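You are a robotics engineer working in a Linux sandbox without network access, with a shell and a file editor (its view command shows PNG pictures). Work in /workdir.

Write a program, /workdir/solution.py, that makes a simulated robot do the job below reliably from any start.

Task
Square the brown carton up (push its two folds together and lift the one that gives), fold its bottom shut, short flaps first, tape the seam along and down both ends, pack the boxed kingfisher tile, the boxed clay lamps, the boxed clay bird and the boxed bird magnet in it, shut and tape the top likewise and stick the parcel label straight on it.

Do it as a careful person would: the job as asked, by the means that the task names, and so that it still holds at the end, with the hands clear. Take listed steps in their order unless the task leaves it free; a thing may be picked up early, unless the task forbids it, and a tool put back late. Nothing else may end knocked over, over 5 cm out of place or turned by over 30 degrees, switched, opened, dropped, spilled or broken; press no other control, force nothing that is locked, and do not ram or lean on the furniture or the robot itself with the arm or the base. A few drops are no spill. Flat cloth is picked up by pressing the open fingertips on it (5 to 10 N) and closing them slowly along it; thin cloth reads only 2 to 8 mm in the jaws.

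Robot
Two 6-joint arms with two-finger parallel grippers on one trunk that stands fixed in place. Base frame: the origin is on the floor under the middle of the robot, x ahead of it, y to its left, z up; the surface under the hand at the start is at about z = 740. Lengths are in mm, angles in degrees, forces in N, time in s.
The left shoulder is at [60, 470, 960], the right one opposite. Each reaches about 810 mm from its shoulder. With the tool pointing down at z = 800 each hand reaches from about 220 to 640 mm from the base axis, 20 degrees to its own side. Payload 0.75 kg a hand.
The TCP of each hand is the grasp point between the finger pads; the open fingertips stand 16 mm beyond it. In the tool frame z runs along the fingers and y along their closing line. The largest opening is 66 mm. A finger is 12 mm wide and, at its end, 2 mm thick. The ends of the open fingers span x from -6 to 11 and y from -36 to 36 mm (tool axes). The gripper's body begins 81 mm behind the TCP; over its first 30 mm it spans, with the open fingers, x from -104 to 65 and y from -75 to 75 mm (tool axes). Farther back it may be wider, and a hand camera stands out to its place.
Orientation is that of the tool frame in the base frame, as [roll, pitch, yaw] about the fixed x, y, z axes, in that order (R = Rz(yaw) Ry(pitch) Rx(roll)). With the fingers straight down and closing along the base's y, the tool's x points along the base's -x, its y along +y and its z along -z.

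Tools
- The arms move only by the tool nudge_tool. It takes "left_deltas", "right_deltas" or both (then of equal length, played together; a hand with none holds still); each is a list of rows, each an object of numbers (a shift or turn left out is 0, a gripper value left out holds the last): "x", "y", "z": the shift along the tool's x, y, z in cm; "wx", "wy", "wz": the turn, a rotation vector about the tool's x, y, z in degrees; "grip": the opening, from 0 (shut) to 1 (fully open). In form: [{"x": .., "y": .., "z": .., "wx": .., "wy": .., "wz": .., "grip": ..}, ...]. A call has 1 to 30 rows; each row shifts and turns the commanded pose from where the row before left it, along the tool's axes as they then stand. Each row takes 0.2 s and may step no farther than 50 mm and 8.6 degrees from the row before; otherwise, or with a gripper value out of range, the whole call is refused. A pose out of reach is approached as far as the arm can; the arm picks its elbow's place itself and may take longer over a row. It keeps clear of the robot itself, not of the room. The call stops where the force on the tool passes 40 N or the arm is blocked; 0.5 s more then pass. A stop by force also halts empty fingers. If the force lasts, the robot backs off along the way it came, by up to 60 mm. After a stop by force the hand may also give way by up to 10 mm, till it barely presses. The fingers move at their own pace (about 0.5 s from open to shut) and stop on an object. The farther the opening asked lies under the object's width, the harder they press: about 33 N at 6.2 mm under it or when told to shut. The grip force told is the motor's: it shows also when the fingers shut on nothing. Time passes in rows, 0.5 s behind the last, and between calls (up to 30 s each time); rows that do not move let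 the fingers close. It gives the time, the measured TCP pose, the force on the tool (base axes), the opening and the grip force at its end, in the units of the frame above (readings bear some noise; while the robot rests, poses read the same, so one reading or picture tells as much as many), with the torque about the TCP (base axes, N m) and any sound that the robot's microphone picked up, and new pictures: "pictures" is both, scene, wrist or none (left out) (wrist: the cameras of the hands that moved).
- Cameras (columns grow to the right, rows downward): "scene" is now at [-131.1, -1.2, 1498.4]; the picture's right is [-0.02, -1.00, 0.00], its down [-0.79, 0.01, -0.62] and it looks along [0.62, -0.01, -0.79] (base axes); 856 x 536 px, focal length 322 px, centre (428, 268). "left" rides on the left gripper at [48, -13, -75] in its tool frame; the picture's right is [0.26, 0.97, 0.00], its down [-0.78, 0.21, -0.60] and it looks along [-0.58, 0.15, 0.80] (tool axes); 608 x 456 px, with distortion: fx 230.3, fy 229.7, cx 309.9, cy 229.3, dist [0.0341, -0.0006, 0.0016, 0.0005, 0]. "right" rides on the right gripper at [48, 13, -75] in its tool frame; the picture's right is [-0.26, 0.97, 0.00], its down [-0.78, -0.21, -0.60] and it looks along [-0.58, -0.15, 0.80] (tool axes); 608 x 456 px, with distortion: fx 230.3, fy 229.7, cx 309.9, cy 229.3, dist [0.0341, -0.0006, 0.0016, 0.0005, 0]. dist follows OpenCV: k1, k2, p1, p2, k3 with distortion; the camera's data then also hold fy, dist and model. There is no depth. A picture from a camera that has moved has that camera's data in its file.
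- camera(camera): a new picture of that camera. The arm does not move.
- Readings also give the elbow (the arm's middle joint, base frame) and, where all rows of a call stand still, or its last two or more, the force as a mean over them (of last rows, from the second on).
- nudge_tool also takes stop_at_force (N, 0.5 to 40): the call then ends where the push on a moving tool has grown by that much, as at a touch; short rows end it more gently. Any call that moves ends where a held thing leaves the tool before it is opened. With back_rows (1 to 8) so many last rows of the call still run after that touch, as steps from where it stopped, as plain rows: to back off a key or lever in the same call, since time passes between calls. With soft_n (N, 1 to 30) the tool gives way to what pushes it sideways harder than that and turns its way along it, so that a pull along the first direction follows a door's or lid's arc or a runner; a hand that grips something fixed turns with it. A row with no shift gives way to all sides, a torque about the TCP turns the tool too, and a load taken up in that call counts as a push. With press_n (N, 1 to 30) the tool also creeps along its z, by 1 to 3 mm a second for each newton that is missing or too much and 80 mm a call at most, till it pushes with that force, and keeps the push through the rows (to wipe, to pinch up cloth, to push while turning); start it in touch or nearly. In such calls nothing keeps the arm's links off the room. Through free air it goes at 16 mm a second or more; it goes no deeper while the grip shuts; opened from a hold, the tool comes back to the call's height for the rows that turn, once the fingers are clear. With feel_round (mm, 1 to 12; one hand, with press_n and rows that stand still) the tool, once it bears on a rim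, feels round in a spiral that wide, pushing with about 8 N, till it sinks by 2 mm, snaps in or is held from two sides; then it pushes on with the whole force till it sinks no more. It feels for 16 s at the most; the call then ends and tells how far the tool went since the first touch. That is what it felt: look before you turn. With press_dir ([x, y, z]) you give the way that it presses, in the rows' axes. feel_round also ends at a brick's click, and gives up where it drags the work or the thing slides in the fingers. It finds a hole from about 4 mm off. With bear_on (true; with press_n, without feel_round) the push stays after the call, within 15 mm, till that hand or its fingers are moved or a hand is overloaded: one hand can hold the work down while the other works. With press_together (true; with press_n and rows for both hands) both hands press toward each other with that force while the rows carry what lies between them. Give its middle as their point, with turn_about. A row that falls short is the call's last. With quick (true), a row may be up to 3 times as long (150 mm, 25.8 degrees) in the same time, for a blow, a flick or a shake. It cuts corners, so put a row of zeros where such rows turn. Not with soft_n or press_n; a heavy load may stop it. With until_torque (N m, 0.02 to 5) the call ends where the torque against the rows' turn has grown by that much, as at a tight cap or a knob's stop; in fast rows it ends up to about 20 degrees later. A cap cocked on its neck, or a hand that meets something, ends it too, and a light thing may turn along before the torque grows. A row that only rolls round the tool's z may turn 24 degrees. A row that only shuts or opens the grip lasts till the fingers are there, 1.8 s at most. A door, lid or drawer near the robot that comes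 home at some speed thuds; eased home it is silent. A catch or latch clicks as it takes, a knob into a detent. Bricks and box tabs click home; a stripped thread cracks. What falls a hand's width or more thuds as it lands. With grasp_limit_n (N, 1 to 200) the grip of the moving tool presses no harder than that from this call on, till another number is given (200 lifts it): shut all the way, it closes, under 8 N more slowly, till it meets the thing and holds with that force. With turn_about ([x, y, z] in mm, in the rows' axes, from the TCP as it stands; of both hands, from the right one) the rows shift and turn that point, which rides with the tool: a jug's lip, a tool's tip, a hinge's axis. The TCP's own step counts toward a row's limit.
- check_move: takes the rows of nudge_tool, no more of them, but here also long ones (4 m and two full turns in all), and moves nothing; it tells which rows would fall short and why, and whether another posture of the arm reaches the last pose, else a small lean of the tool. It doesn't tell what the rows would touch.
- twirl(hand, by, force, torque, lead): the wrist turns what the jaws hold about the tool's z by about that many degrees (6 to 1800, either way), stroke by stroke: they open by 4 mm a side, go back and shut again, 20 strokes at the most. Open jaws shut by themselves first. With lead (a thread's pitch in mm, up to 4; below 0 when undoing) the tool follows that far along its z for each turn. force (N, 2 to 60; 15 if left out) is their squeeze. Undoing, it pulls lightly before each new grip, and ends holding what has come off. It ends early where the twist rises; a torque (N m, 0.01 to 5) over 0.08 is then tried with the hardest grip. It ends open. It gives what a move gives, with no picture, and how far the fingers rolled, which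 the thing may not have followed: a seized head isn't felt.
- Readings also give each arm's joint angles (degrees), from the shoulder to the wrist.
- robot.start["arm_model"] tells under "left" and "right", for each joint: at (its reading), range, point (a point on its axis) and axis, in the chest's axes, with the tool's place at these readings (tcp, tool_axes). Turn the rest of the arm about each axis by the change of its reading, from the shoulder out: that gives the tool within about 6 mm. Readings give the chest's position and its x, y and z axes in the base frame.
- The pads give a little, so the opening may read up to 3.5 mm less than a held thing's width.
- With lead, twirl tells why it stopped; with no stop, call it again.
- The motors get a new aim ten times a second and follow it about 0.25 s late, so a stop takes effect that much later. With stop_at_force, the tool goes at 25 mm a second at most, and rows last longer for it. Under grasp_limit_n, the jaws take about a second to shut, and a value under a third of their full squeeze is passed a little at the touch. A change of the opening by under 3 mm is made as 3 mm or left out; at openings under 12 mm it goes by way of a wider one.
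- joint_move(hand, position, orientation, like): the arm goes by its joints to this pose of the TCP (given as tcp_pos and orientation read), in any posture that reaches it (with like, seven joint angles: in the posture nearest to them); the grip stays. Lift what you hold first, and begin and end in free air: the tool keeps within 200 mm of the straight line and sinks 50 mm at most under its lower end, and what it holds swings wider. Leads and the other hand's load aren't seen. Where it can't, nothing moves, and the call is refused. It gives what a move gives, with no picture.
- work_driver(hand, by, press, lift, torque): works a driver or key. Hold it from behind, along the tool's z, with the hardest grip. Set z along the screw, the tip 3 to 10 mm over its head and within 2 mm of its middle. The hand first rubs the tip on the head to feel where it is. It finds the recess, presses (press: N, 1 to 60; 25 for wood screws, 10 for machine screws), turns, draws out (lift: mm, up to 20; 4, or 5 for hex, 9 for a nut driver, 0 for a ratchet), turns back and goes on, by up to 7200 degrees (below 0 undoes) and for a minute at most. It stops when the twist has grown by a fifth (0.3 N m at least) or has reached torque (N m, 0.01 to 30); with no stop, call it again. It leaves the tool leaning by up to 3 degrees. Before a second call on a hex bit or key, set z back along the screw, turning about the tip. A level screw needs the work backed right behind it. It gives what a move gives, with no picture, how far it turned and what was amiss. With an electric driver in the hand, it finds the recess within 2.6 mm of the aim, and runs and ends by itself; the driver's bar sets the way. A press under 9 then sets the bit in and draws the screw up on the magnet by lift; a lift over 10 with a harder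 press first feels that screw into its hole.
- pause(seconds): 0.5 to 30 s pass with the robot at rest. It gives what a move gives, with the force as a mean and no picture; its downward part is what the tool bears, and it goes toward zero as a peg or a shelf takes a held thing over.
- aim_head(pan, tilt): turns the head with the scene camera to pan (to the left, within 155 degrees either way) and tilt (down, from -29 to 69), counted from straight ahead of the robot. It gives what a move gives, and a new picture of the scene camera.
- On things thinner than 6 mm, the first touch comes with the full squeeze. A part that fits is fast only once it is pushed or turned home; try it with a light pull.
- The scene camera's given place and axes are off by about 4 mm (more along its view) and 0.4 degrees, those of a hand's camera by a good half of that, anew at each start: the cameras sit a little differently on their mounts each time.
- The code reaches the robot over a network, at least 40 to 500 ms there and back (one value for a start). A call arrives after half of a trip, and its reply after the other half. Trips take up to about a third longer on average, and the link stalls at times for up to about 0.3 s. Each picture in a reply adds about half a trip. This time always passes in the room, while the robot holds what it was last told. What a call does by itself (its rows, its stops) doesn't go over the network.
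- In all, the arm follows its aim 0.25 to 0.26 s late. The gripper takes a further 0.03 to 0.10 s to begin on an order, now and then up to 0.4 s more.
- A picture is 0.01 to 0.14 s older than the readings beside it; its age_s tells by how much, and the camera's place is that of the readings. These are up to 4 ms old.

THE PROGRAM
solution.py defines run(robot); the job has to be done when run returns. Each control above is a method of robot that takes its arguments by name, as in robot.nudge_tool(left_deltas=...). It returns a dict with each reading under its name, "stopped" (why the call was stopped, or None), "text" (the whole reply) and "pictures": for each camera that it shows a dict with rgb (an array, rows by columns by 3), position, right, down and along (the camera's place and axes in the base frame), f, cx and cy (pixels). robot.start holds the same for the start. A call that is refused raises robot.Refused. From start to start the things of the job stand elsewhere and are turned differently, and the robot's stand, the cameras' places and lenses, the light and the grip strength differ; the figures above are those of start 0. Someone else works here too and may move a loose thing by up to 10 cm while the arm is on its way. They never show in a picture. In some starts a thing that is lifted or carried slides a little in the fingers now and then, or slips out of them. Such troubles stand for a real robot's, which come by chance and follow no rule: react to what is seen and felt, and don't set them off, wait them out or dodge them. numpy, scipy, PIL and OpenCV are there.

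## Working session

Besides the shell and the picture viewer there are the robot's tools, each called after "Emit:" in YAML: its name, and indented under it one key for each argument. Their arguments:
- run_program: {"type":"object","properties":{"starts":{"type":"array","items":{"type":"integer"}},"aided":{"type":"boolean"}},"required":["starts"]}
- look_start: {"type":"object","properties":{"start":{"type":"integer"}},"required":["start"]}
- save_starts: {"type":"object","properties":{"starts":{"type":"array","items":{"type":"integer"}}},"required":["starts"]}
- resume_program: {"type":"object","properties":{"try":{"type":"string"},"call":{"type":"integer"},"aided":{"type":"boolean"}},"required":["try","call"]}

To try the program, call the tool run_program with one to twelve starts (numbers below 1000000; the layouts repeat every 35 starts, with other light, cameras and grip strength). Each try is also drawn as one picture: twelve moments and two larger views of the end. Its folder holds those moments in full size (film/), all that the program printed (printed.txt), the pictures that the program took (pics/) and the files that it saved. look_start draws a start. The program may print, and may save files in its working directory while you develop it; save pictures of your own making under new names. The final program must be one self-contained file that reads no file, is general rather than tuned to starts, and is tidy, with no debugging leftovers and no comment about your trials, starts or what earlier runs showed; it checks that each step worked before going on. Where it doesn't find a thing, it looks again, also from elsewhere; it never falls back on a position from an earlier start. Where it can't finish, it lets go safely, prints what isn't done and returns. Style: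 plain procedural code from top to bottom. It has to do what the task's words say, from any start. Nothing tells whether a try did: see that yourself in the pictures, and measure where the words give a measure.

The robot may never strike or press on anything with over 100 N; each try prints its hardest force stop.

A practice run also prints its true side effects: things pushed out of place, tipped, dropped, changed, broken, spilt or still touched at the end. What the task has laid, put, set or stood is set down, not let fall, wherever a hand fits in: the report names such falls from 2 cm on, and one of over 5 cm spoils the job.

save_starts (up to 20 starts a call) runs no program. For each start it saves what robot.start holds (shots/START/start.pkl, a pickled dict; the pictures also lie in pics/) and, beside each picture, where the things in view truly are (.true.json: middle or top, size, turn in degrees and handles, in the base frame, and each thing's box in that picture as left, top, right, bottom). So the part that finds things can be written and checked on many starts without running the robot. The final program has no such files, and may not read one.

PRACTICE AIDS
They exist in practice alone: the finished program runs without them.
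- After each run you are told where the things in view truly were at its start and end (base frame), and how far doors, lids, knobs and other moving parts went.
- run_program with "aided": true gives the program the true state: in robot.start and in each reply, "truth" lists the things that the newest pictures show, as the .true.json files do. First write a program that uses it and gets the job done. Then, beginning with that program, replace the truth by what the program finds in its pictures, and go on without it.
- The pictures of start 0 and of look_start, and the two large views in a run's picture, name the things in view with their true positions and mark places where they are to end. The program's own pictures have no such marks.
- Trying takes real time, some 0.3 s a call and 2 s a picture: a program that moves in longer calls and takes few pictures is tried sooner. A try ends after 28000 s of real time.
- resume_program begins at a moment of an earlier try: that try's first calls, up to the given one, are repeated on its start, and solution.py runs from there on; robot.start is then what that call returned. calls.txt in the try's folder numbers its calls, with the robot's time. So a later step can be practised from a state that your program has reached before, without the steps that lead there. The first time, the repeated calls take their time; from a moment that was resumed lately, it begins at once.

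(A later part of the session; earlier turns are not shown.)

Emit:
run_program:
  starts: [1000,1001,1002,1003,1004,1005,1006,1007,1008,1009,1010,1011]

```text
start 1000: the program ran to its end; ended at 1133 s after 669 calls; force stops 0; side effects: none; picture: runs/089_start1000/film.png
truly, at the start (base frame, mm): brown carton middle [435.0, 39.0, 742.0], turned -90.0 degrees; boxed kingfisher tile middle [308.0, 312.0, 765.0], turned -141.0 degrees; brown carton inside top [390.0, 39.0, 818.0], turned -90.0 degrees; boxed clay lamps middle [560.0, 248.0, 767.0], turned 108.0 degrees; boxed clay bird middle [417.0, 471.0, 770.0], turned 171.0 degrees; boxed bird magnet middle [464.0, 335.0, 763.0], turned -168.0 degrees; parcel label middle [438.0, -433.0, 827.0], turned -86.0 degrees; brown carton back bottom flap middle [346.0, -111.0, 751.0], turned to 0.0 degrees (shut 90.0, open 0.0); brown carton front bottom flap middle [346.0, 39.0, 742.0], turned to 0.0 degrees (shut 90.0, open 0.0); brown carton back wall middle [434.0, -111.0, 751.0], turned to 178.0 degrees (shut 90.0, open 0.0); brown carton left bottom flap middle [350.0, 69.0, 748.0], turned to 0.0 degrees (shut 90.0, open 0.0); brown carton left wall middle [435.0, 69.0, 748.0], turned to 2.0 degrees (shut 90.0, open 0.0); order ware board middle [422.0, 345.0, 746.0], turned -86.0 degrees; brown carton back top flap middle [523.0, -111.0, 751.0], turned to 0.0 degrees (shut 90.0, open 0.0); brown carton front top flap middle [523.0, 39.0, 742.0], turned to 0.0 degrees (shut 90.0, open 0.0); brown carton left top flap middle [520.0, 69.0, 748.0], turned to 0.0 degrees (shut 90.0, open 0.0)
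truly, at the end (base frame, mm): brown carton middle [437.0, 20.0, 792.0], turned -90.0 degrees; parcel label middle [328.0, 20.0, 845.0], turned -1.0 degrees; blue tape gun middle [426.0, -299.0, 781.0], turned 5.0 degrees; brown carton right top flap middle [359.0, -50.0, 839.0], turned to 89.9 degrees (shut 90.0, open 0.0); brown carton left top flap middle [362.0, 88.0, 839.0], turned to 89.9 degrees (shut 90.0, open 0.0); brown carton right wall middle [360.0, -88.0, 792.0], turned to 88.8 degrees (shut 90.0, open 0.0); order ware board middle [422.0, 345.0, 746.0], turned -86.0 degrees; brown carton left wall middle [361.0, 126.0, 792.0], turned to 88.8 degrees (shut 90.0, open 0.0); label feeder middle [466.0, -431.0, 789.0], turned -86.0 degrees; packing ware board middle [430.0, -367.0, 746.0], turned -86.0 degrees; brown carton back top flap middle [322.0, 18.0, 843.0], turned to 90.2 degrees (shut 90.0, open 0.0); brown carton front top flap middle [399.0, 20.0, 843.0], turned to 90.3 degrees (shut 90.0, open 0.0); brown carton back wall middle [284.0, 18.0, 792.0], turned to 91.2 degrees (shut 90.0, open 0.0)
truly, parts that move: brown carton back bottom flap turns from 90 (shut) to 0 (open) degrees: 0 at the start, -1.3 to 90.3 on the way, 90 at the end; brown carton front bottom flap turns from 90 (shut) to 0 (open) degrees: 0 at the start, -0.3 to 90.3 on the way, 90 at the end; brown carton back wall turns from 90 (shut) to 0 (open) degrees: 178 at the start, 45 to 178 on the way, 91.2 at the end; brown carton left bottom flap turns from 90 (shut) to 0 (open) degrees: 0 at the start, 0 to 144.3 on the way, 89.8 at the end; brown carton left wall turns from 90 (shut) to 0 (open) degrees: 2 at the start, 2 to 135 on the way, 88.8 at the end; brown carton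 back top flap turns from 90 (shut) to 0 (open) degrees: 0 at the start, -100.3 to 90.3 on the way, 90.2 at the end; brown carton front top flap turns from 90 (shut) to 0 (open) degrees: 0 at the start, -98.1 to 90.3 on the way, 90.3 at the end; brown carton left top flap turns from 90 (shut) to 0 (open) degrees: 0 at the start, -75.3 to 144.9 on the way, 89.9 at the end

start 1001: the program ran to its end; ended at 1110 s after 658 calls; force stops 0; side effects: none; picture: runs/089_start1001/film.png
truly, at the start (base frame, mm): brown carton middle [483.0, 43.0, 742.0], turned -93.0 degrees; boxed kingfisher tile middle [618.0, 317.0, 765.0], turned -116.0 degrees; brown carton inside top [439.0, 45.0, 818.0], turned -93.0 degrees; boxed clay lamps middle [507.0, 236.0, 767.0], turned -136.0 degrees; boxed clay bird middle [371.0, 388.0, 770.0], turned 18.0 degrees; boxed bird magnet middle [467.0, 391.0, 763.0], turned -22.0 degrees; parcel label middle [467.0, -425.0, 827.0], turned -98.0 degrees; brown carton back bottom flap middle [388.0, -102.0, 751.0], turned to 0.0 degrees (shut 90.0, open 0.0); brown carton front bottom flap middle [395.0, 47.0, 742.0], turned to 0.0 degrees (shut 90.0, open 0.0); brown carton left bottom flap middle [400.0, 77.0, 748.0], turned to 0.0 degrees (shut 90.0, open 0.0); brown carton back wall middle [476.0, -107.0, 751.0], turned to 178.0 degrees (shut 90.0, open 0.0); brown carton left wall middle [485.0, 73.0, 748.0], turned to 2.0 degrees (shut 90.0, open 0.0); order ware board middle [482.0, 336.0, 746.0], turned -86.0 degrees; brown carton back top flap middle [565.0, -111.0, 751.0], turned to 0.0 degrees (shut 90.0, open 0.0); brown carton front top flap middle [572.0, 39.0, 742.0], turned to 0.0 degrees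 (shut 90.0, open 0.0); brown carton left top flap middle [570.0, 69.0, 748.0], turned to 0.0 degrees (shut 90.0, open 0.0)
truly, at the end (base frame, mm): brown carton middle [445.0, 9.0, 792.0], turned -92.0 degrees; parcel label middle [334.0, 5.0, 845.0], turned 0.0 degrees; brown carton right top flap middle [365.0, -57.0, 839.0], turned to 90.0 degrees (shut 90.0, open 0.0); brown carton left top flap middle [371.0, 81.0, 839.0], turned to 90.0 degrees (shut 90.0, open 0.0); brown carton right wall middle [363.0, -95.0, 792.0], turned to 89.7 degrees (shut 90.0, open 0.0); blue tape gun middle [481.0, -290.0, 781.0], turned -8.0 degrees; brown carton left wall middle [373.0, 119.0, 792.0], turned to 89.7 degrees (shut 90.0, open 0.0); label feeder middle [493.0, -429.0, 789.0], turned -98.0 degrees; order ware board middle [482.0, 336.0, 746.0], turned -86.0 degrees; packing ware board middle [471.0, -359.0, 746.0], turned -98.0 degrees; brown carton back top flap middle [329.0, 13.0, 843.0], turned to 90.3 degrees (shut 90.0, open 0.0); brown carton front top flap middle [407.0, 11.0, 843.0], turned to 90.3 degrees (shut 90.0, open 0.0); brown carton back wall middle [291.0, 15.0, 792.0], turned to 90.3 degrees (shut 90.0, open 0.0)
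truly, parts that move: brown carton back bottom flap turns from 90 (shut) to 0 (open) degrees: 0 at the start, -1.4 to 90.3 on the way, 90.1 at the end; brown carton front bottom flap turns from 90 (shut) to 0 (open) degrees: 0 at the start, -1.8 to 90.3 on the way, 90 at the end; brown carton left bottom flap turns from 90 (shut) to 0 (open) degrees: 0 at the start, 0 to 146.6 on the way, 89.8 at the end; brown carton back wall turns from 90 (shut) to 0 (open) degrees: 178 at the start, 45 to 178 on the way, 90.3 at the end; brown carton left wall turns from 90 (shut) to 0 (open) degrees: 2 at the start, 2 to 135 on the way, 89.7 at the end; brown carton back top flap turns from 90 (shut) to 0 (open) degrees: 0 at the start, -102.3 to 90.3 on the way, 90.3 at the end; brown carton front top flap turns from 90 (shut) to 0 (open) degrees: 0 at the start, -99.5 to 90.3 on the way, 90.3 at the end; brown carton left top flap turns from 90 (shut) to 0 (open) degrees: 0 at the start, -77.2 to 142.6 on the way, 90 at the end

start 1002: the program ran to its end; ended at 1047 s after 661 calls; force stops 0; side effects: none; picture: runs/089_start1002/film.png
truly, at the start (base frame, mm): brown carton middle [470.0, 60.0, 742.0], turned -95.0 degrees; boxed kingfisher tile middle [358.0, 271.0, 765.0], turned 28.0 degrees; brown carton inside top [426.0, 64.0, 818.0], turned -95.0 degrees; boxed clay lamps middle [506.0, 239.0, 767.0], turned -54.0 degrees; boxed clay bird middle [589.0, 359.0, 770.0], turned -71.0 degrees; boxed bird magnet middle [563.0, 451.0, 763.0], turned 21.0 degrees; parcel label middle [496.0, -409.0, 827.0], turned -92.0 degrees; brown carton back bottom flap middle [368.0, -81.0, 751.0], turned to 0.0 degrees (shut 90.0, open 0.0);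 brown carton back wall middle [456.0, -89.0, 751.0], turned to 178.0 degrees (shut 90.0, open 0.0); brown carton front bottom flap middle [382.0, 68.0, 742.0], turned to 0.0 degrees (shut 90.0, open 0.0); brown carton left bottom flap middle [388.0, 98.0, 748.0], turned to 0.0 degrees (shut 90.0, open 0.0); brown carton left wall middle [473.0, 90.0, 748.0], turned to 2.0 degrees (shut 90.0, open 0.0); brown carton back top flap middle [544.0, -97.0, 751.0], turned to 0.0 degrees (shut 90.0, open 0.0); brown carton front top flap middle [558.0, 52.0, 742.0], turned to 0.0 degrees (shut 90.0, open 0.0); brown carton left top flap middle [557.0, 82.0, 748.0], turned to 0.0 degrees (shut 90.0, open 0.0); blue tape gun middle [494.0, -277.0, 781.0], turned -2.0 degrees
truly, at the end (base frame, mm): brown carton middle [433.0, 18.0, 792.0], turned -91.0 degrees; parcel label middle [321.0, 15.0, 845.0], turned 1.0 degrees; brown carton right top flap middle [354.0, -51.0, 839.0], turned to 90.0 degrees (shut 90.0, open 0.0); brown carton left top flap middle [357.0, 86.0, 839.0], turned to 90.0 degrees (shut 90.0, open 0.0); brown carton right wall middle [354.0, -89.0, 792.0], turned to 88.7 degrees (shut 90.0, open 0.0); brown carton left wall middle [357.0, 124.0, 792.0], turned to 88.7 degrees (shut 90.0, open 0.0); blue tape gun middle [489.0, -275.0, 781.0], turned 0.0 degrees; order ware board middle [478.0, 333.0, 746.0], turned -89.0 degrees; brown carton back top flap middle [317.0, 17.0, 843.0], turned to 90.2 degrees (shut 90.0, open 0.0); label feeder middle [522.0, -410.0, 789.0], turned -92.0 degrees; packing ware board middle [493.0, -343.0, 746.0], turned -92.0 degrees; brown carton front top flap middle [394.0, 19.0, 843.0], turned to 90.3 degrees (shut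 90.0, open 0.0); brown carton back wall middle [279.0, 17.0, 792.0], turned to 91.3 degrees (shut 90.0, open 0.0)
truly, parts that move: brown carton back bottom flap turns from 90 (shut) to 0 (open) degrees: 0 at the start, -0.8 to 90.3 on the way, 90.1 at the end; brown carton back wall turns from 90 (shut) to 0 (open) degrees: 178 at the start, 45 to 178 on the way, 91.3 at the end; brown carton front bottom flap turns from 90 (shut) to 0 (open) degrees: 0 at the start, 0 to 90.3 on the way, 90 at the end; brown carton left bottom flap turns from 90 (shut) to 0 (open) degrees: 0 at the start, 0 to 145.1 on the way, 89.8 at the end; brown carton left wall turns from 90 (shut) to 0 (open) degrees: 2 at the start, 2 to 135 on the way, 88.7 at the end; brown carton back top flap turns from 90 (shut) to 0 (open) degrees: 0 at the start, -101.8 to 90.3 on the way, 90.2 at the end; brown carton front top flap turns from 90 (shut) to 0 (open) degrees: 0 at the start, -98.6 to 90.3 on the way, 90.3 at the end; brown carton left top flap turns from 90 (shut) to 0 (open) degrees: 0 at the start, -73.8 to 145.1 on the way, 90 at the end

start 1003: the program ran to its end; ended at 1052 s after 649 calls; force stops 0; side effects: none; picture: runs/089_start1003/film.png
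truly, at the start (base frame, mm): brown carton middle [474.0, 65.0, 742.0], turned -103.0 degrees; boxed kingfisher tile middle [341.0, 292.0, 765.0], turned -152.0 degrees; brown carton inside top [431.0, 75.0, 818.0], turned -103.0 degrees; boxed clay lamps middle [572.0, 274.0, 767.0], turned 13.0 degrees; boxed clay bird middle [600.0, 386.0, 770.0], turned 56.0 degrees; boxed bird magnet middle [499.0, 474.0, 763.0], turned -96.0 degrees; parcel label middle [468.0, -424.0, 827.0], turned -97.0 degrees; brown carton back bottom flap middle [354.0, -62.0, 751.0], turned to 0.0 degrees (shut 90.0, open 0.0); brown carton back wall middle [441.0, -81.0, 751.0], turned to 178.0 degrees (shut 90.0, open 0.0); brown carton front bottom flap middle [388.0, 84.0, 742.0], turned to 0.0 degrees (shut 90.0, open 0.0); brown carton left bottom flap middle [398.0, 113.0, 748.0], turned to 0.0 degrees (shut 90.0, open 0.0); brown carton left wall middle [481.0, 94.0, 748.0], turned to 2.0 degrees (shut 90.0, open 0.0); brown carton back top flap middle [528.0, -101.0, 751.0], turned to 0.0 degrees (shut 90.0, open 0.0); brown carton front top flap middle [561.0, 45.0, 742.0], turned to 0.0 degrees (shut 90.0, open 0.0); brown carton left top flap middle [564.0, 75.0, 748.0], turned to 0.0 degrees (shut 90.0, open 0.0); order ware board middle [457.0, 349.0, 746.0], turned -95.0 degrees
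truly, at the end (base frame, mm): brown carton middle [437.0, 14.0, 792.0], turned -91.0 degrees; parcel label middle [326.0, 11.0, 845.0], turned 1.0 degrees; brown carton right top flap middle [359.0, -54.0, 839.0], turned to 89.9 degrees (shut 90.0, open 0.0); brown carton left top flap middle [362.0, 84.0, 839.0], turned to 89.9 degrees (shut 90.0, open 0.0); brown carton right wall middle [358.0, -92.0, 792.0], turned to 89.7 degrees (shut 90.0, open 0.0); blue tape gun middle [470.0, -289.0, 781.0], turned -7.0 degrees; brown carton left wall middle [362.0, 122.0, 792.0], turned to 89.7 degrees (shut 90.0, open 0.0); order ware board middle [457.0, 349.0, 746.0], turned -95.0 degrees; label feeder middle [492.0, -427.0, 789.0], turned -97.0 degrees; packing ware board middle [470.0, -358.0, 746.0], turned -97.0 degrees; brown carton back top flap middle [321.0, 16.0, 843.0], turned to 90.2 degrees (shut 90.0, open 0.0); brown carton front top flap middle [399.0, 15.0, 843.0], turned to 90.3 degrees (shut 90.0, open 0.0); brown carton back wall middle [283.0, 16.0, 792.0], turned to 90.3 degrees (shut 90.0, open 0.0)
truly, parts that move: brown carton back bottom flap turns from 90 (shut) to 0 (open) degrees: 0 at the start, -1.5 to 90.3 on the way, 90.1 at the end; brown carton back wall turns from 90 (shut) to 0 (open) degrees: 178 at the start, 45 to 178 on the way, 90.3 at the end; brown carton front bottom flap turns from 90 (shut) to 0 (open) degrees: 0 at the start, -2.3 to 90.3 on the way, 90 at the end; brown carton left bottom flap turns from 90 (shut) to 0 (open) degrees: 0 at the start, -0.5 to 141.4 on the way, 89.8 at the end; brown carton left wall turns from 90 (shut) to 0 (open) degrees: 2 at the start, 2 to 135 on the way, 89.7 at the end; brown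 carton back top flap turns from 90 (shut) to 0 (open) degrees: 0 at the start, -99.9 to 90.3 on the way, 90.2 at the end; brown carton front top flap turns from 90 (shut) to 0 (open) degrees: 0 at the start, -96 to 90.3 on the way, 90.3 at the end; brown carton left top flap turns from 90 (shut) to 0 (open) degrees: 0 at the start, -75.8 to 142 on the way, 89.9 at the end

start 1004: the program ran to its end; ended at 1095 s after 654 calls; force stops 0; side effects: none; picture: runs/089_start1004/film.png
truly, at the start (base frame, mm): brown carton middle [399.0, 105.0, 742.0], turned -90.0 degrees; boxed kingfisher tile middle [487.0, 459.0, 765.0], turned -128.0 degrees; brown carton inside top [355.0, 105.0, 818.0], turned -90.0 degrees; boxed clay lamps middle [404.0, 279.0, 767.0], turned -29.0 degrees; boxed clay bird middle [311.0, 377.0, 770.0], turned 122.0 degrees; boxed bird magnet middle [291.0, 459.0, 763.0], turned -167.0 degrees; parcel label middle [422.0, -358.0, 827.0], turned -90.0 degrees; brown carton back bottom flap middle [311.0, -45.0, 751.0], turned to 0.0 degrees (shut 90.0, open 0.0); brown carton front bottom flap middle [310.0, 105.0, 742.0], turned to 0.0 degrees (shut 90.0, open 0.0); order ware board middle [426.0, 387.0, 746.0], turned -92.0 degrees; brown carton left bottom flap middle [314.0, 135.0, 748.0], turned to 0.0 degrees (shut 90.0, open 0.0); brown carton back wall middle [399.0, -45.0, 751.0], turned to 178.0 degrees (shut 90.0, open 0.0); brown carton left wall middle [399.0, 135.0, 748.0], turned to 2.0 degrees (shut 90.0, open 0.0); brown carton back top flap middle [488.0, -45.0, 751.0], turned to 0.0 degrees (shut 90.0, open 0.0); brown carton front top flap middle [488.0, 105.0, 742.0], turned to 0.0 degrees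 (shut 90.0, open 0.0); brown carton left top flap middle [484.0, 135.0, 748.0], turned to 0.0 degrees (shut 90.0, open 0.0)
truly, at the end (base frame, mm): brown carton middle [432.0, 13.0, 792.0], turned -92.0 degrees; parcel label middle [322.0, 16.0, 845.0], turned 0.0 degrees; blue tape gun middle [414.0, -229.0, 781.0], turned 2.0 degrees; label feeder middle [448.0, -358.0, 789.0], turned -90.0 degrees; brown carton right top flap middle [353.0, -53.0, 839.0], turned to 90.0 degrees (shut 90.0, open 0.0); brown carton left top flap middle [358.0, 84.0, 839.0], turned to 90.0 degrees (shut 90.0, open 0.0); brown carton right wall middle [352.0, -91.0, 792.0], turned to 89.7 degrees (shut 90.0, open 0.0); packing ware board middle [417.0, -292.0, 746.0], turned -90.0 degrees; brown carton left wall middle [358.0, 122.0, 792.0], turned to 89.7 degrees (shut 90.0, open 0.0); order ware board middle [426.0, 387.0, 746.0], turned -92.0 degrees; brown carton back top flap middle [317.0, 16.0, 843.0], turned to 90.2 degrees (shut 90.0, open 0.0); brown carton front top flap middle [394.0, 15.0, 843.0], turned to 90.3 degrees (shut 90.0, open 0.0); brown carton back wall middle [279.0, 17.0, 792.0], turned to 90.3 degrees (shut 90.0, open 0.0)
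truly, parts that move: brown carton back bottom flap turns from 90 (shut) to 0 (open) degrees: 0 at the start, -2 to 90.3 on the way, 90.1 at the end; brown carton front bottom flap turns from 90 (shut) to 0 (open) degrees: 0 at the start, 0 to 90.3 on the way, 90 at the end; brown carton left bottom flap turns from 90 (shut) to 0 (open) degrees: 0 at the start, -1 to 142.4 on the way, 89.8 at the end; brown carton back wall turns from 90 (shut) to 0 (open) degrees: 178 at the start, 45 to 178 on the way, 90.3 at the end; brown carton left wall turns from 90 (shut) to 0 (open) degrees: 2 at the start, 2 to 135 on the way, 89.7 at the end; brown carton back top flap turns from 90 (shut) to 0 (open) degrees: 0 at the start, -101.9 to 90.3 on the way, 90.2 at the end; brown carton front top flap turns from 90 (shut) to 0 (open) degrees: 0 at the start, -95.5 to 90.3 on the way, 90.3 at the end; brown carton left top flap turns from 90 (shut) to 0 (open) degrees: 0 at the start, -74.3 to 138.9 on the way, 90 at the end

start 1005: the program ran to its end; ended at 1115 s after 665 calls; force stops 0; side effects: none; picture: runs/089_start1005/film.png
truly, at the start (base frame, mm): brown carton middle [416.0, 165.0, 742.0], turned -89.0 degrees; boxed kingfisher tile middle [315.0, 350.0, 765.0], turned -107.0 degrees; brown carton inside top [371.0, 164.0, 818.0], turned -89.0 degrees; boxed clay lamps middle [566.0, 423.0, 767.0], turned 108.0 degrees; boxed clay bird middle [470.0, 556.0, 770.0], turned -173.0 degrees; boxed bird magnet middle [450.0, 366.0, 763.0], turned -69.0 degrees; parcel label middle [424.0, -332.0, 827.0], turned -96.0 degrees; brown carton back bottom flap middle [331.0, 13.0, 751.0], turned to 0.0 degrees (shut 90.0, open 0.0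); brown carton back wall middle [419.0, 15.0, 751.0], turned to 178.0 degrees (shut 90.0, open 0.0); brown carton front bottom flap middle [327.0, 163.0, 742.0], turned to 0.0 degrees (shut 90.0, open 0.0); brown carton left bottom flap middle [330.0, 193.0, 748.0], turned to 0.0 degrees (shut 90.0, open 0.0); brown carton left wall middle [415.0, 195.0, 748.0], turned to 2.0 degrees (shut 90.0, open 0.0); brown carton back top flap middle [508.0, 18.0, 751.0], turned to 0.0 degrees (shut 90.0, open 0.0); order ware board middle [432.0, 445.0, 746.0], turned -83.0 degrees; brown carton front top flap middle [505.0, 168.0, 742.0], turned to 0.0 degrees (shut 90.0, open 0.0); brown carton left top flap middle [500.0, 198.0, 748.0], turned to 0.0 degrees (shut 90.0, open 0.0)
truly, at the end (base frame, mm): brown carton middle [434.0, 17.0, 792.0], turned -91.0 degrees; parcel label middle [322.0, 15.0, 845.0], turned 1.0 degrees; label feeder middle [451.0, -334.0, 789.0], turned -96.0 degrees; brown carton right top flap middle [355.0, -52.0, 839.0], turned to 90.0 degrees (shut 90.0, open 0.0); brown carton left top flap middle [360.0, 85.0, 839.0], turned to 90.0 degrees (shut 90.0, open 0.0); blue tape gun middle [432.0, -198.0, 781.0], turned -5.0 degrees; brown carton right wall middle [355.0, -90.0, 792.0], turned to 88.0 degrees (shut 90.0, open 0.0); brown carton left wall middle [360.0, 123.0, 792.0], turned to 88.0 degrees (shut 90.0, open 0.0); packing ware board middle [427.0, -266.0, 746.0], turned -96.0 degrees; order ware board middle [432.0, 445.0, 746.0], turned -83.0 degrees; brown carton back top flap middle [319.0, 15.0, 843.0], turned to 90.3 degrees (shut 90.0, open 0.0); brown carton front top flap middle [396.0, 18.0, 843.0], turned to 90.3 degrees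 (shut 90.0, open 0.0); brown carton back wall middle [281.0, 16.0, 792.0], turned to 92.0 degrees (shut 90.0, open 0.0)
truly, parts that move: brown carton back bottom flap turns from 90 (shut) to 0 (open) degrees: 0 at the start, -7.2 to 90.3 on the way, 90.1 at the end; brown carton back wall turns from 90 (shut) to 0 (open) degrees: 178 at the start, 45 to 178 on the way, 92 at the end; brown carton front bottom flap turns from 90 (shut) to 0 (open) degrees: 0 at the start, -1 to 90.3 on the way, 90 at the end; brown carton left bottom flap turns from 90 (shut) to 0 (open) degrees: 0 at the start, 0 to 147.2 on the way, 89.7 at the end; brown carton left wall turns from 90 (shut) to 0 (open) degrees: 2 at the start, 2 to 135 on the way, 88 at the end; brown carton back top flap turns from 90 (shut) to 0 (open) degrees: 0 at the start, -103 to 90.3 on the way, 90.3 at the end; brown carton front top flap turns from 90 (shut) to 0 (open) degrees: 0 at the start, -103.7 to 90.3 on the way, 90.3 at the end; brown carton left top flap turns from 90 (shut) to 0 (open) degrees: 0 at the start, -78.2 to 145.2 on the way, 90 at the end

start 1006: the program ran to its end; ended at 1119 s after 662 calls; force stops 0; side effects: none; picture: runs/089_start1006/film.png
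truly, at the start (base frame, mm): brown carton middle [468.0, 175.0, 742.0], turned -78.0 degrees; boxed kingfisher tile middle [349.0, 509.0, 765.0], turned -8.0 degrees; brown carton inside top [425.0, 166.0, 818.0], turned -78.0 degrees; boxed clay lamps middle [574.0, 376.0, 767.0], turned -5.0 degrees; boxed clay bird middle [437.0, 447.0, 770.0], turned 166.0 degrees; boxed bird magnet middle [343.0, 385.0, 763.0], turned 41.0 degrees; parcel label middle [465.0, -308.0, 827.0], turned -91.0 degrees; brown carton back bottom flap middle [412.0, 11.0, 751.0], turned to 0.0 degrees (shut 90.0, open 0.0); brown carton back wall middle [499.0, 28.0, 751.0], turned to 178.0 degrees (shut 90.0, open 0.0); blue tape gun middle [460.0, -175.0, 781.0], turned -1.0 degrees; brown carton left bottom flap middle [379.0, 188.0, 748.0], turned to 0.0 degrees (shut 90.0, open 0.0); brown carton front bottom flap middle [381.0, 157.0, 742.0], turned to 0.0 degrees (shut 90.0, open 0.0); order ware board middle [481.0, 451.0, 746.0], turned -93.0 degrees; brown carton left wall middle [462.0, 205.0, 748.0], turned to 2.0 degrees (shut 90.0, open 0.0); brown carton back top flap middle [586.0, 46.0, 751.0], turned to 0.0 degrees (shut 90.0, open 0.0); brown carton left top flap middle [546.0, 222.0, 748.0], turned to 0.0 degrees (shut 90.0, open 0.0)
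truly, at the end (base frame, mm): brown carton middle [435.0, 18.0, 792.0], turned -90.0 degrees; parcel label middle [323.0, 9.0, 846.0], turned -1.0 degrees; label feeder middle [481.0, -309.0, 789.0], turned -91.0 degrees; brown carton left top flap middle [356.0, 90.0, 839.0], turned to 90.3 degrees (shut 90.0, open 0.0); brown carton right top flap middle [359.0, -48.0, 839.0], turned to 90.0 degrees (shut 90.0, open 0.0); brown carton left wall middle [358.0, 128.0, 792.0], turned to 92.3 degrees (shut 90.0, open 0.0); brown carton right wall middle [358.0, -86.0, 792.0], turned to 92.3 degrees (shut 90.0, open 0.0); blue tape gun middle [470.0, -170.0, 781.0], turned 1.0 degrees; packing ware board middle [461.0, -242.0, 746.0], turned -91.0 degrees; brown carton back top flap middle [319.0, 24.0, 843.0], turned to 90.3 degrees (shut 90.0, open 0.0); order ware board middle [481.0, 451.0, 746.0], turned -93.0 degrees; brown carton front top flap middle [396.0, 18.0, 843.0], turned to 90.3 degrees (shut 90.0, open 0.0); brown carton back wall middle [281.0, 24.0, 792.0], turned to 87.7 degrees (shut 90.0, open 0.0)
truly, parts that move: brown carton back bottom flap turns from 90 (shut) to 0 (open) degrees: 0 at the start, -1.4 to 90.3 on the way, 90.1 at the end; brown carton back wall turns from 90 (shut) to 0 (open) degrees: 178 at the start, 45 to 178 on the way, 87.7 at the end; brown carton left bottom flap turns from 90 (shut) to 0 (open) degrees: 0 at the start, -0.3 to 149.1 on the way, 89.7 at the end; brown carton front bottom flap turns from 90 (shut) to 0 (open) degrees: 0 at the start, 0 to 90.3 on the way, 90 at the end; brown carton left wall turns from 90 (shut) to 0 (open) degrees: 2 at the start, 2 to 135 on the way, 92.3 at the end; brown carton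 back top flap turns from 90 (shut) to 0 (open) degrees: 0 at the start, -102.4 to 90.3 on the way, 90.3 at the end; brown carton left top flap turns from 90 (shut) to 0 (open) degrees: 0 at the start, -77.4 to 149 on the way, 90.3 at the end; brown carton front top flap turns from 90 (shut) to 0 (open) degrees: 0 at the start, -104.7 to 90.4 on the way, 90.3 at the end

start 1007: the program ran to its end; ended at 1025 s after 626 calls; force stops 0; side effects: none; picture: runs/089_start1007/film.png
truly, at the start (base frame, mm): brown carton middle [431.0, 169.0, 742.0], turned -96.0 degrees; boxed kingfisher tile middle [311.0, 382.0, 765.0], turned -3.0 degrees; brown carton inside top [386.0, 173.0, 818.0], turned -96.0 degrees; boxed clay lamps middle [513.0, 347.0, 767.0], turned 78.0 degrees; boxed clay bird middle [318.0, 476.0, 770.0], turned -165.0 degrees; boxed bird magnet middle [527.0, 448.0, 763.0], turned -2.0 degrees; parcel label middle [449.0, -319.0, 827.0], turned -79.0 degrees; brown carton back bottom flap middle [326.0, 29.0, 751.0], turned to 0.0 degrees (shut 90.0, open 0.0); brown carton back wall middle [414.0, 19.0, 751.0], turned to 178.0 degrees (shut 90.0, open 0.0); brown carton back top flap middle [503.0, 10.0, 751.0], turned to 0.0 degrees (shut 90.0, open 0.0); blue tape gun middle [418.0, -190.0, 781.0], turned 11.0 degrees; brown carton front bottom flap middle [342.0, 178.0, 742.0], turned to 0.0 degrees (shut 90.0, open 0.0); order ware board middle [410.0, 440.0, 746.0], turned -86.0 degrees; brown carton left bottom flap middle [349.0, 208.0, 748.0], turned to 0.0 degrees (shut 90.0, open 0.0); brown carton left wall middle [434.0, 198.0, 748.0], turned to 2.0 degrees (shut 90.0, open 0.0); brown carton front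 top flap middle [519.0, 159.0, 742.0], turned to 0.0 degrees (shut 90.0, open 0.0)
truly, at the end (base frame, mm): brown carton middle [433.0, 19.0, 792.0], turned -91.0 degrees; parcel label middle [323.0, 22.0, 845.0], turned -2.0 degrees; label feeder middle [475.0, -314.0, 789.0], turned -79.0 degrees; brown carton left top flap middle [357.0, 87.0, 839.0], turned to 90.0 degrees (shut 90.0, open 0.0); brown carton right top flap middle [354.0, -50.0, 839.0], turned to 90.0 degrees (shut 90.0, open 0.0); blue tape gun middle [415.0, -191.0, 781.0], turned 9.0 degrees; brown carton left wall middle [357.0, 126.0, 792.0], turned to 89.2 degrees (shut 90.0, open 0.0); brown carton right wall middle [354.0, -88.0, 792.0], turned to 89.2 degrees (shut 90.0, open 0.0); packing ware board middle [432.0, -255.0, 746.0], turned -79.0 degrees; order ware board middle [410.0, 440.0, 746.0], turned -86.0 degrees; brown carton back top flap middle [317.0, 18.0, 843.0], turned to 90.3 degrees (shut 90.0, open 0.0); brown carton front top flap middle [394.0, 19.0, 843.0], turned to 90.3 degrees (shut 90.0, open 0.0); brown carton back wall middle [279.0, 19.0, 792.0], turned to 90.8 degrees (shut 90.0, open 0.0)
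truly, parts that move: brown carton back bottom flap turns from 90 (shut) to 0 (open) degrees: 0 at the start, -7 to 90.3 on the way, 90.1 at the end; brown carton back wall turns from 90 (shut) to 0 (open) degrees: 178 at the start, 45 to 178 on the way, 90.8 at the end; brown carton back top flap turns from 90 (shut) to 0 (open) degrees: 0 at the start, -99.1 to 90.3 on the way, 90.3 at the end; brown carton front bottom flap turns from 90 (shut) to 0 (open) degrees: 0 at the start, -0.3 to 90.3 on the way, 90 at the end; brown carton left bottom flap turns from 90 (shut) to 0 (open) degrees: 0 at the start, -1 to 147.3 on the way, 89.8 at the end; brown carton left wall turns from 90 (shut) to 0 (open) degrees: 2 at the start, 2 to 135 on the way, 89.2 at the end; brown carton front top flap turns from 90 (shut) to 0 (open) degrees: 0 at the start, -98.3 to 90.4 on the way, 90.3 at the end; brown carton left top flap turns from 90 (shut) to 0 (open) degrees: 0 at the start, -77.9 to 145 on the way, 90 at the end

start 1008: the program ran to its end; ended at 1204 s after 672 calls; force stops 0; side effects: none; picture: runs/089_start1008/film.png
truly, at the start (base frame, mm): brown carton middle [448.0, -1.0, 742.0], turned -94.0 degrees; boxed kingfisher tile middle [355.0, 228.0, 765.0], turned -176.0 degrees; brown carton inside top [404.0, 2.0, 818.0], turned -94.0 degrees; boxed clay lamps middle [326.0, 347.0, 767.0], turned -121.0 degrees; boxed clay bird middle [591.0, 337.0, 770.0], turned 116.0 degrees; boxed bird magnet middle [480.0, 203.0, 763.0], turned 82.0 degrees; parcel label middle [486.0, -475.0, 827.0], turned -94.0 degrees; brown carton back bottom flap middle [351.0, -145.0, 751.0], turned to 0.0 degrees (shut 90.0, open 0.0);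 brown carton front bottom flap middle [360.0, 5.0, 742.0], turned to 0.0 degrees (shut 90.0, open 0.0); brown carton left bottom flap middle [366.0, 35.0, 748.0], turned to 0.0 degrees (shut 90.0, open 0.0); brown carton back wall middle [439.0, -150.0, 751.0], turned to 178.0 degrees (shut 90.0, open 0.0); order ware board middle [456.0, 289.0, 746.0], turned -93.0 degrees; brown carton left wall middle [450.0, 30.0, 748.0], turned to 2.0 degrees (shut 90.0, open 0.0); brown carton back top flap middle [528.0, -156.0, 751.0], turned to 0.0 degrees (shut 90.0, open 0.0); brown carton front top flap middle [537.0, -6.0, 742.0], turned to 0.0 degrees (shut 90.0, open 0.0); brown carton left top flap middle [535.0, 24.0, 748.0], turned to 0.0 degrees (shut 90.0, open 0.0)
truly, at the end (base frame, mm): brown carton middle [437.0, 5.0, 792.0], turned -90.0 degrees; parcel label middle [326.0, 8.0, 845.0], turned -1.0 degrees; brown carton right top flap middle [360.0, -64.0, 839.0], turned to 89.9 degrees (shut 90.0, open 0.0); brown carton left top flap middle [360.0, 74.0, 839.0], turned to 89.9 degrees (shut 90.0, open 0.0); brown carton right wall middle [360.0, -102.0, 792.0], turned to 89.8 degrees (shut 90.0, open 0.0); blue tape gun middle [471.0, -343.0, 781.0], turned -4.0 degrees; brown carton left wall middle [360.0, 112.0, 792.0], turned to 89.8 degrees (shut 90.0, open 0.0); order ware board middle [456.0, 289.0, 746.0], turned -93.0 degrees; brown carton back top flap middle [321.0, 5.0, 843.0], turned to 90.2 degrees (shut 90.0, open 0.0); brown carton front top flap middle [398.0, 5.0, 843.0], turned to 90.2 degrees (shut 90.0, open 0.0); packing ware board middle [486.0, -409.0, 746.0], turned -94.0 degrees; label feeder middle [513.0, -477.0, 789.0],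 turned -94.0 degrees; brown carton back wall middle [283.0, 5.0, 792.0], turned to 90.2 degrees (shut 90.0, open 0.0)
truly, parts that move: brown carton back bottom flap turns from 90 (shut) to 0 (open) degrees: 0 at the start, -1.4 to 90.3 on the way, 90.1 at the end; brown carton front bottom flap turns from 90 (shut) to 0 (open) degrees: 0 at the start, -1.5 to 90.3 on the way, 90 at the end; brown carton left bottom flap turns from 90 (shut) to 0 (open) degrees: 0 at the start, -2.1 to 146.9 on the way, 89.8 at the end; brown carton back wall turns from 90 (shut) to 0 (open) degrees: 178 at the start, 45 to 178 on the way, 90.2 at the end; brown carton left wall turns from 90 (shut) to 0 (open) degrees: 2 at the start, 2 to 135 on the way, 89.8 at the end; brown carton back top flap turns from 90 (shut) to 0 (open) degrees: 0 at the start, -96.4 to 90.3 on the way, 90.2 at the end; brown carton front top flap turns from 90 (shut) to 0 (open) degrees: 0 at the start, -94.2 to 90.3 on the way, 90.2 at the end; brown carton left top flap turns from 90 (shut) to 0 (open) degrees: 0 at the start, -77 to 141 on the way, 89.9 at the end

start 1009: the program ran to its end; ended at 1733 s after 927 calls; force stops 0; side effects: none; picture: runs/089_start1009/film.png
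truly, at the start (base frame, mm): brown carton middle [470.0, 53.0, 742.0], turned -103.0 degrees; boxed kingfisher tile middle [405.0, 220.0, 765.0], turned -162.0 degrees; brown carton inside top [426.0, 63.0, 818.0], turned -103.0 degrees; boxed clay lamps middle [342.0, 377.0, 767.0], turned 176.0 degrees; boxed clay bird middle [590.0, 397.0, 770.0], turned 57.0 degrees; boxed bird magnet middle [479.0, 445.0, 763.0], turned 133.0 degrees; parcel label middle [480.0, -434.0, 827.0], turned -96.0 degrees; brown carton back bottom flap middle [350.0, -73.0, 751.0], turned to 0.0 degrees (shut 90.0, open 0.0); brown carton back wall middle [436.0, -93.0, 751.0], turned to 178.0 degrees (shut 90.0, open 0.0); brown carton front bottom flap middle [383.0, 73.0, 742.0], turned to 0.0 degrees (shut 90.0, open 0.0); brown carton left bottom flap middle [394.0, 101.0, 748.0], turned to 0.0 degrees (shut 90.0, open 0.0); brown carton back top flap middle [523.0, -113.0, 751.0], turned to 0.0 degrees (shut 90.0, open 0.0); brown carton left wall middle [477.0, 82.0, 748.0], turned to 2.0 degrees (shut 90.0, open 0.0); brown carton front top flap middle [556.0, 33.0, 742.0], turned to 0.0 degrees (shut 90.0, open 0.0); brown carton left top flap middle [559.0, 63.0, 748.0], turned to 0.0 degrees (shut 90.0, open 0.0); blue tape gun middle [487.0, -301.0, 781.0], turned -6.0 degrees
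truly, at the end (base frame, mm): brown carton middle [284.0, 16.0, 792.0], turned 89.0 degrees; parcel label middle [324.0, 12.0, 845.0], turned 0.0 degrees; brown carton left top flap middle [359.0, -53.0, 839.0], turned to 89.9 degrees (shut 90.0, open 0.0); brown carton right top flap middle [362.0, 85.0, 839.0], turned to 89.9 degrees (shut 90.0, open 0.0); blue tape gun middle [475.0, -301.0, 781.0], turned -5.0 degrees; brown carton left wall middle [358.0, -91.0, 792.0], turned to 89.0 degrees (shut 90.0, open 0.0); brown carton right wall middle [362.0, 123.0, 792.0], turned to 89.0 degrees (shut 90.0, open 0.0); order ware board middle [473.0, 324.0, 746.0], turned -93.0 degrees; label feeder middle [506.0, -436.0, 789.0], turned -96.0 degrees; packing ware board middle [482.0, -367.0, 746.0], turned -96.0 degrees; brown carton front top flap middle [322.0, 16.0, 843.0], turned to 90.2 degrees (shut 90.0, open 0.0); brown carton back top flap middle [399.0, 17.0, 843.0], turned to 90.2 degrees (shut 90.0, open 0.0); brown carton back wall middle [437.0, 16.0, 792.0], turned to 91.0 degrees (shut 90.0, open 0.0)
truly, parts that move: brown carton back bottom flap turns from 90 (shut) to 0 (open) degrees: 0 at the start, -1.4 to 90.3 on the way, 90 at the end; brown carton back wall turns from 90 (shut) to 0 (open) degrees: 178 at the start, 45 to 178 on the way, 91 at the end; brown carton front bottom flap turns from 90 (shut) to 0 (open) degrees: 0 at the start, 0 to 90.3 on the way, 90 at the end; brown carton left bottom flap turns from 90 (shut) to 0 (open) degrees: 0 at the start, -0.8 to 148.6 on the way, 89.8 at the end; brown carton back top flap turns from 90 (shut) to 0 (open) degrees: 0 at the start, -97.1 to 90.3 on the way, 90.2 at the end; brown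 carton left wall turns from 90 (shut) to 0 (open) degrees: 2 at the start, 2 to 135 on the way, 89 at the end; brown carton front top flap turns from 90 (shut) to 0 (open) degrees: 0 at the start, -98.2 to 90.3 on the way, 90.2 at the end; brown carton left top flap turns from 90 (shut) to 0 (open) degrees: 0 at the start, -74.3 to 148.7 on the way, 89.9 at the end

start 1010: the program ran to its end; ended at 1046 s after 641 calls; force stops 0; side effects: none; picture: runs/089_start1010/film.png
truly, at the start (base frame, mm): brown carton middle [466.0, 204.0, 742.0], turned -97.0 degrees; boxed kingfisher tile middle [390.0, 388.0, 765.0], turned 34.0 degrees; brown carton inside top [421.0, 210.0, 818.0], turned -97.0 degrees; boxed clay lamps middle [608.0, 396.0, 767.0], turned 79.0 degrees; boxed clay bird middle [591.0, 508.0, 770.0], turned -9.0 degrees; boxed bird magnet middle [490.0, 583.0, 763.0], turned -17.0 degrees; parcel label middle [482.0, -274.0, 827.0], turned -93.0 degrees; brown carton back bottom flap middle [359.0, 67.0, 751.0], turned to 0.0 degrees (shut 90.0, open 0.0); brown carton back wall middle [447.0, 55.0, 751.0], turned to 178.0 degrees (shut 90.0, open 0.0); order ware board middle [463.0, 478.0, 746.0], turned -88.0 degrees; brown carton front bottom flap middle [378.0, 215.0, 742.0], turned to 0.0 degrees (shut 90.0, open 0.0); brown carton left bottom flap middle [385.0, 245.0, 748.0], turned to 0.0 degrees (shut 90.0, open 0.0); brown carton back top flap middle [535.0, 44.0, 751.0], turned to 0.0 degrees (shut 90.0, open 0.0); brown carton left wall middle [469.0, 234.0, 748.0], turned to 2.0 degrees (shut 90.0, open 0.0); blue tape gun middle [483.0, -141.0, 781.0], turned -3.0 degrees; brown carton front top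 flap middle [554.0, 193.0, 742.0], turned to 0.0 degrees (shut 90.0, open 0.0)
truly, at the end (base frame, mm): brown carton middle [436.0, 58.0, 792.0], turned -91.0 degrees; parcel label middle [325.0, 48.0, 845.0], turned 0.0 degrees; brown carton left top flap middle [362.0, 126.0, 839.0], turned to 90.0 degrees (shut 90.0, open 0.0); brown carton right top flap middle [357.0, -11.0, 839.0], turned to 90.0 degrees (shut 90.0, open 0.0); label feeder middle [508.0, -275.0, 789.0], turned -93.0 degrees; brown carton left wall middle [361.0, 164.0, 792.0], turned to 88.1 degrees (shut 90.0, open 0.0); brown carton right wall middle [358.0, -49.0, 792.0], turned to 88.1 degrees (shut 90.0, open 0.0); blue tape gun middle [482.0, -140.0, 781.0], turned -4.0 degrees; packing ware board middle [481.0, -208.0, 746.0], turned -93.0 degrees; order ware board middle [463.0, 478.0, 746.0], turned -88.0 degrees; brown carton back top flap middle [321.0, 56.0, 843.0], turned to 90.3 degrees (shut 90.0, open 0.0); brown carton front top flap middle [398.0, 59.0, 843.0], turned to 90.3 degrees (shut 90.0, open 0.0); brown carton back wall middle [283.0, 56.0, 792.0], turned to 91.9 degrees (shut 90.0, open 0.0)
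truly, parts that move: brown carton back bottom flap turns from 90 (shut) to 0 (open) degrees: 0 at the start, -6.6 to 90.3 on the way, 90.1 at the end; brown carton back wall turns from 90 (shut) to 0 (open) degrees: 178 at the start, 45 to 178 on the way, 91.9 at the end; brown carton front bottom flap turns from 90 (shut) to 0 (open) degrees: 0 at the start, 0 to 90.3 on the way, 90 at the end; brown carton left bottom flap turns from 90 (shut) to 0 (open) degrees: 0 at the start, -0.3 to 150.8 on the way, 89.7 at the end; brown carton back top flap turns from 90 (shut) to 0 (open) degrees: 0 at the start, -96.5 to 90.3 on the way, 90.3 at the end; brown carton left wall turns from 90 (shut) to 0 (open) degrees: 2 at the start, 2 to 135 on the way, 88.1 at the end; brown carton front top flap turns from 90 (shut) to 0 (open) degrees: 0 at the start, -103.8 to 90.3 on the way, 90.3 at the end; brown carton left top flap turns from 90 (shut) to 0 (open) degrees: 0 at the start, -79.5 to 147.4 on the way, 90 at the end

start 1011: the program ran to its end; ended at 1300 s after 822 calls; force stops 0; side effects: none; picture: runs/089_start1011/film.png
truly, at the start (base frame, mm): brown carton middle [483.0, 56.0, 742.0], turned -89.0 degrees; boxed kingfisher tile middle [430.0, 244.0, 765.0], turned 6.0 degrees; brown carton inside top [438.0, 55.0, 818.0], turned -89.0 degrees; boxed clay lamps middle [571.0, 229.0, 767.0], turned 90.0 degrees; boxed clay bird middle [454.0, 434.0, 770.0], turned 28.0 degrees; boxed bird magnet middle [359.0, 347.0, 763.0], turned 9.0 degrees; parcel label middle [461.0, -432.0, 827.0], turned -92.0 degrees; brown carton back bottom flap middle [396.0, -95.0, 751.0], turned to 0.0 degrees (shut 90.0, open 0.0); brown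 carton front bottom flap middle [394.0, 54.0, 742.0], turned to 0.0 degrees (shut 90.0, open 0.0); brown carton back wall middle [485.0, -94.0, 751.0], turned to 178.0 degrees (shut 90.0, open 0.0); brown carton left bottom flap middle [397.0, 85.0, 748.0], turned to 0.0 degrees (shut 90.0, open 0.0); brown carton left wall middle [482.0, 86.0, 748.0], turned to 2.0 degrees (shut 90.0, open 0.0); brown carton back top flap middle [574.0, -92.0, 751.0], turned to 0.0 degrees (shut 90.0, open 0.0); order ware board middle [493.0, 335.0, 746.0], turned -95.0 degrees; blue tape gun middle [460.0, -299.0, 781.0], turned -2.0 degrees; brown carton front top flap middle [572.0, 57.0, 742.0], turned to 0.0 degrees (shut 90.0, open 0.0)
truly, at the end (base frame, mm): brown carton middle [292.0, 14.0, 792.0], turned 89.0 degrees; parcel label middle [334.0, 18.0, 845.0], turned 0.0 degrees; brown carton right top flap middle [370.0, 84.0, 839.0], turned to 89.9 degrees (shut 90.0, open 0.0); brown carton left top flap middle [367.0, -54.0, 839.0], turned to 89.9 degrees (shut 90.0, open 0.0); blue tape gun middle [449.0, -300.0, 781.0], turned -3.0 degrees; brown carton right wall middle [370.0, 122.0, 792.0], turned to 88.7 degrees (shut 90.0, open 0.0); brown carton left wall middle [368.0, -92.0, 792.0], turned to 88.7 degrees (shut 90.0, open 0.0); label feeder middle [487.0, -433.0, 789.0], turned -92.0 degrees; packing ware board middle [459.0, -366.0, 746.0], turned -92.0 degrees; order ware board middle [493.0, 335.0, 746.0], turned -95.0 degrees; brown carton front top flap middle [330.0, 14.0, 843.0], turned to 90.2 degrees (shut 90.0, open 0.0); brown carton back top flap middle [407.0, 16.0, 843.0], turned to 90.3 degrees (shut 90.0, open 0.0); brown carton back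 wall middle [446.0, 16.0, 792.0], turned to 91.3 degrees (shut 90.0, open 0.0)
truly, parts that move: brown carton back bottom flap turns from 90 (shut) to 0 (open) degrees: 0 at the start, -1.5 to 90.3 on the way, 90 at the end; brown carton front bottom flap turns from 90 (shut) to 0 (open) degrees: 0 at the start, -1.4 to 90.3 on the way, 90.1 at the end; brown carton back wall turns from 90 (shut) to 0 (open) degrees: 178 at the start, 45 to 178 on the way, 91.3 at the end; brown carton left bottom flap turns from 90 (shut) to 0 (open) degrees: 0 at the start, -1.7 to 146.8 on the way, 89.7 at the end; brown carton left wall turns from 90 (shut) to 0 (open) degrees: 2 at the start, 2 to 135 on the way, 88.7 at the end; brown carton back top flap turns from 90 (shut) to 0 (open) degrees: 0 at the start, -94.8 to 90.3 on the way, 90.3 at the end; brown carton front top flap turns from 90 (shut) to 0 (open) degrees: 0 at the start, -98.7 to 90.3 on the way, 90.2 at the end; brown carton left top flap turns from 90 (shut) to 0 (open) degrees: 0 at the start, -74.2 to 142 on the way, 89.9 at the end
```

```bash
cd /workdir; wc -c runs/089_start*/printed.txt; ls runs/089_start1000 runs/089_start1000/film; ls runs/089_start1000/pics | wc -l; ls runs/089_start1000/pics | sed -n '1,6p;100,112p'; ls runs/089_start1000/pics/ | tail -8; cat runs/089_start1000/pics/$(ls runs/089_start1000/pics | grep json | tail -1) | head -c 900; grep -v -E "nudge_tool$|camera$|pause$|joint_move$" runs/089_start10*/calls.txt | head -30
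```

```text
0 runs/089_start1000/printed.txt
0 runs/089_start1001/printed.txt
0 runs/089_start1002/printed.txt
0 runs/089_start1003/printed.txt
0 runs/089_start1004/printed.txt
0 runs/089_start1005/printed.txt
0 runs/089_start1006/printed.txt
0 runs/089_start1007/printed.txt
0 runs/089_start1008/printed.txt
0 runs/089_start1009/printed.txt
0 runs/089_start1010/printed.txt
0 runs/089_start1011/printed.txt
0 total
runs/089_start1000:
calls.txt
film
film.png
pics
printed.txt
solution.py

runs/089_start1000/film:
00_0s.png
01_129s.png
02_442s.png
03_541s.png
04_648s.png
05_742s.png
06_847s.png
07_914s.png
08_1014s.png
09_1044s.png
10_1089s.png
11_1133s.png
486
000_left.json
000_left.png
000_right.json
000_right.png
000_scene.json
000_scene.png
141_left.png
142_right.json
142_right.png
149_scene.json
149_scene.png
150_left.json
150_left.png
151_right.json
151_right.png
153_scene.json
153_scene.png
154_left.json
154_left.png
671_left.json
671_left.png
694_scene.json
694_scene.png
695_left.json
695_left.png
696_right.json
696_right.png
{"position": [297.3, -350.5, 1126.1], "right": [-0.6052, 0.5807, 0.5445], "down": [0.669, 0.0004, 0.7433], "along": [0.4314, 0.8141, -0.3888], "f": 230.3, "cx": 309.9, "cy": 229.3, "fy": 229.7, "dist": [0.0341, -0.0006, 0.0016, 0.0005, 0], "model": "radial", "age_s": 0.017}runs/089_start1000/calls.txt:1 1.1 s aim_head
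runs/089_start1001/calls.txt:1 1.2 s aim_head
runs/089_start1002/calls.txt:1 1.2 s aim_head
runs/089_start1003/calls.txt:1 1.2 s aim_head
runs/089_start1004/calls.txt:1 1.2 s aim_head
runs/089_start1005/calls.txt:1 1.2 s aim_head
runs/089_start1006/calls.txt:1 1.3 s aim_head
runs/089_start1007/calls.txt:1 1.2 s aim_head
runs/089_start1008/calls.txt:1 1.2 s aim_head
runs/089_start1009/calls.txt:1 1.2 s aim_head
runs/089_start1010/calls.txt:1 1.2 s aim_head
runs/089_start1011/calls.txt:1 1.1 s aim_head
```

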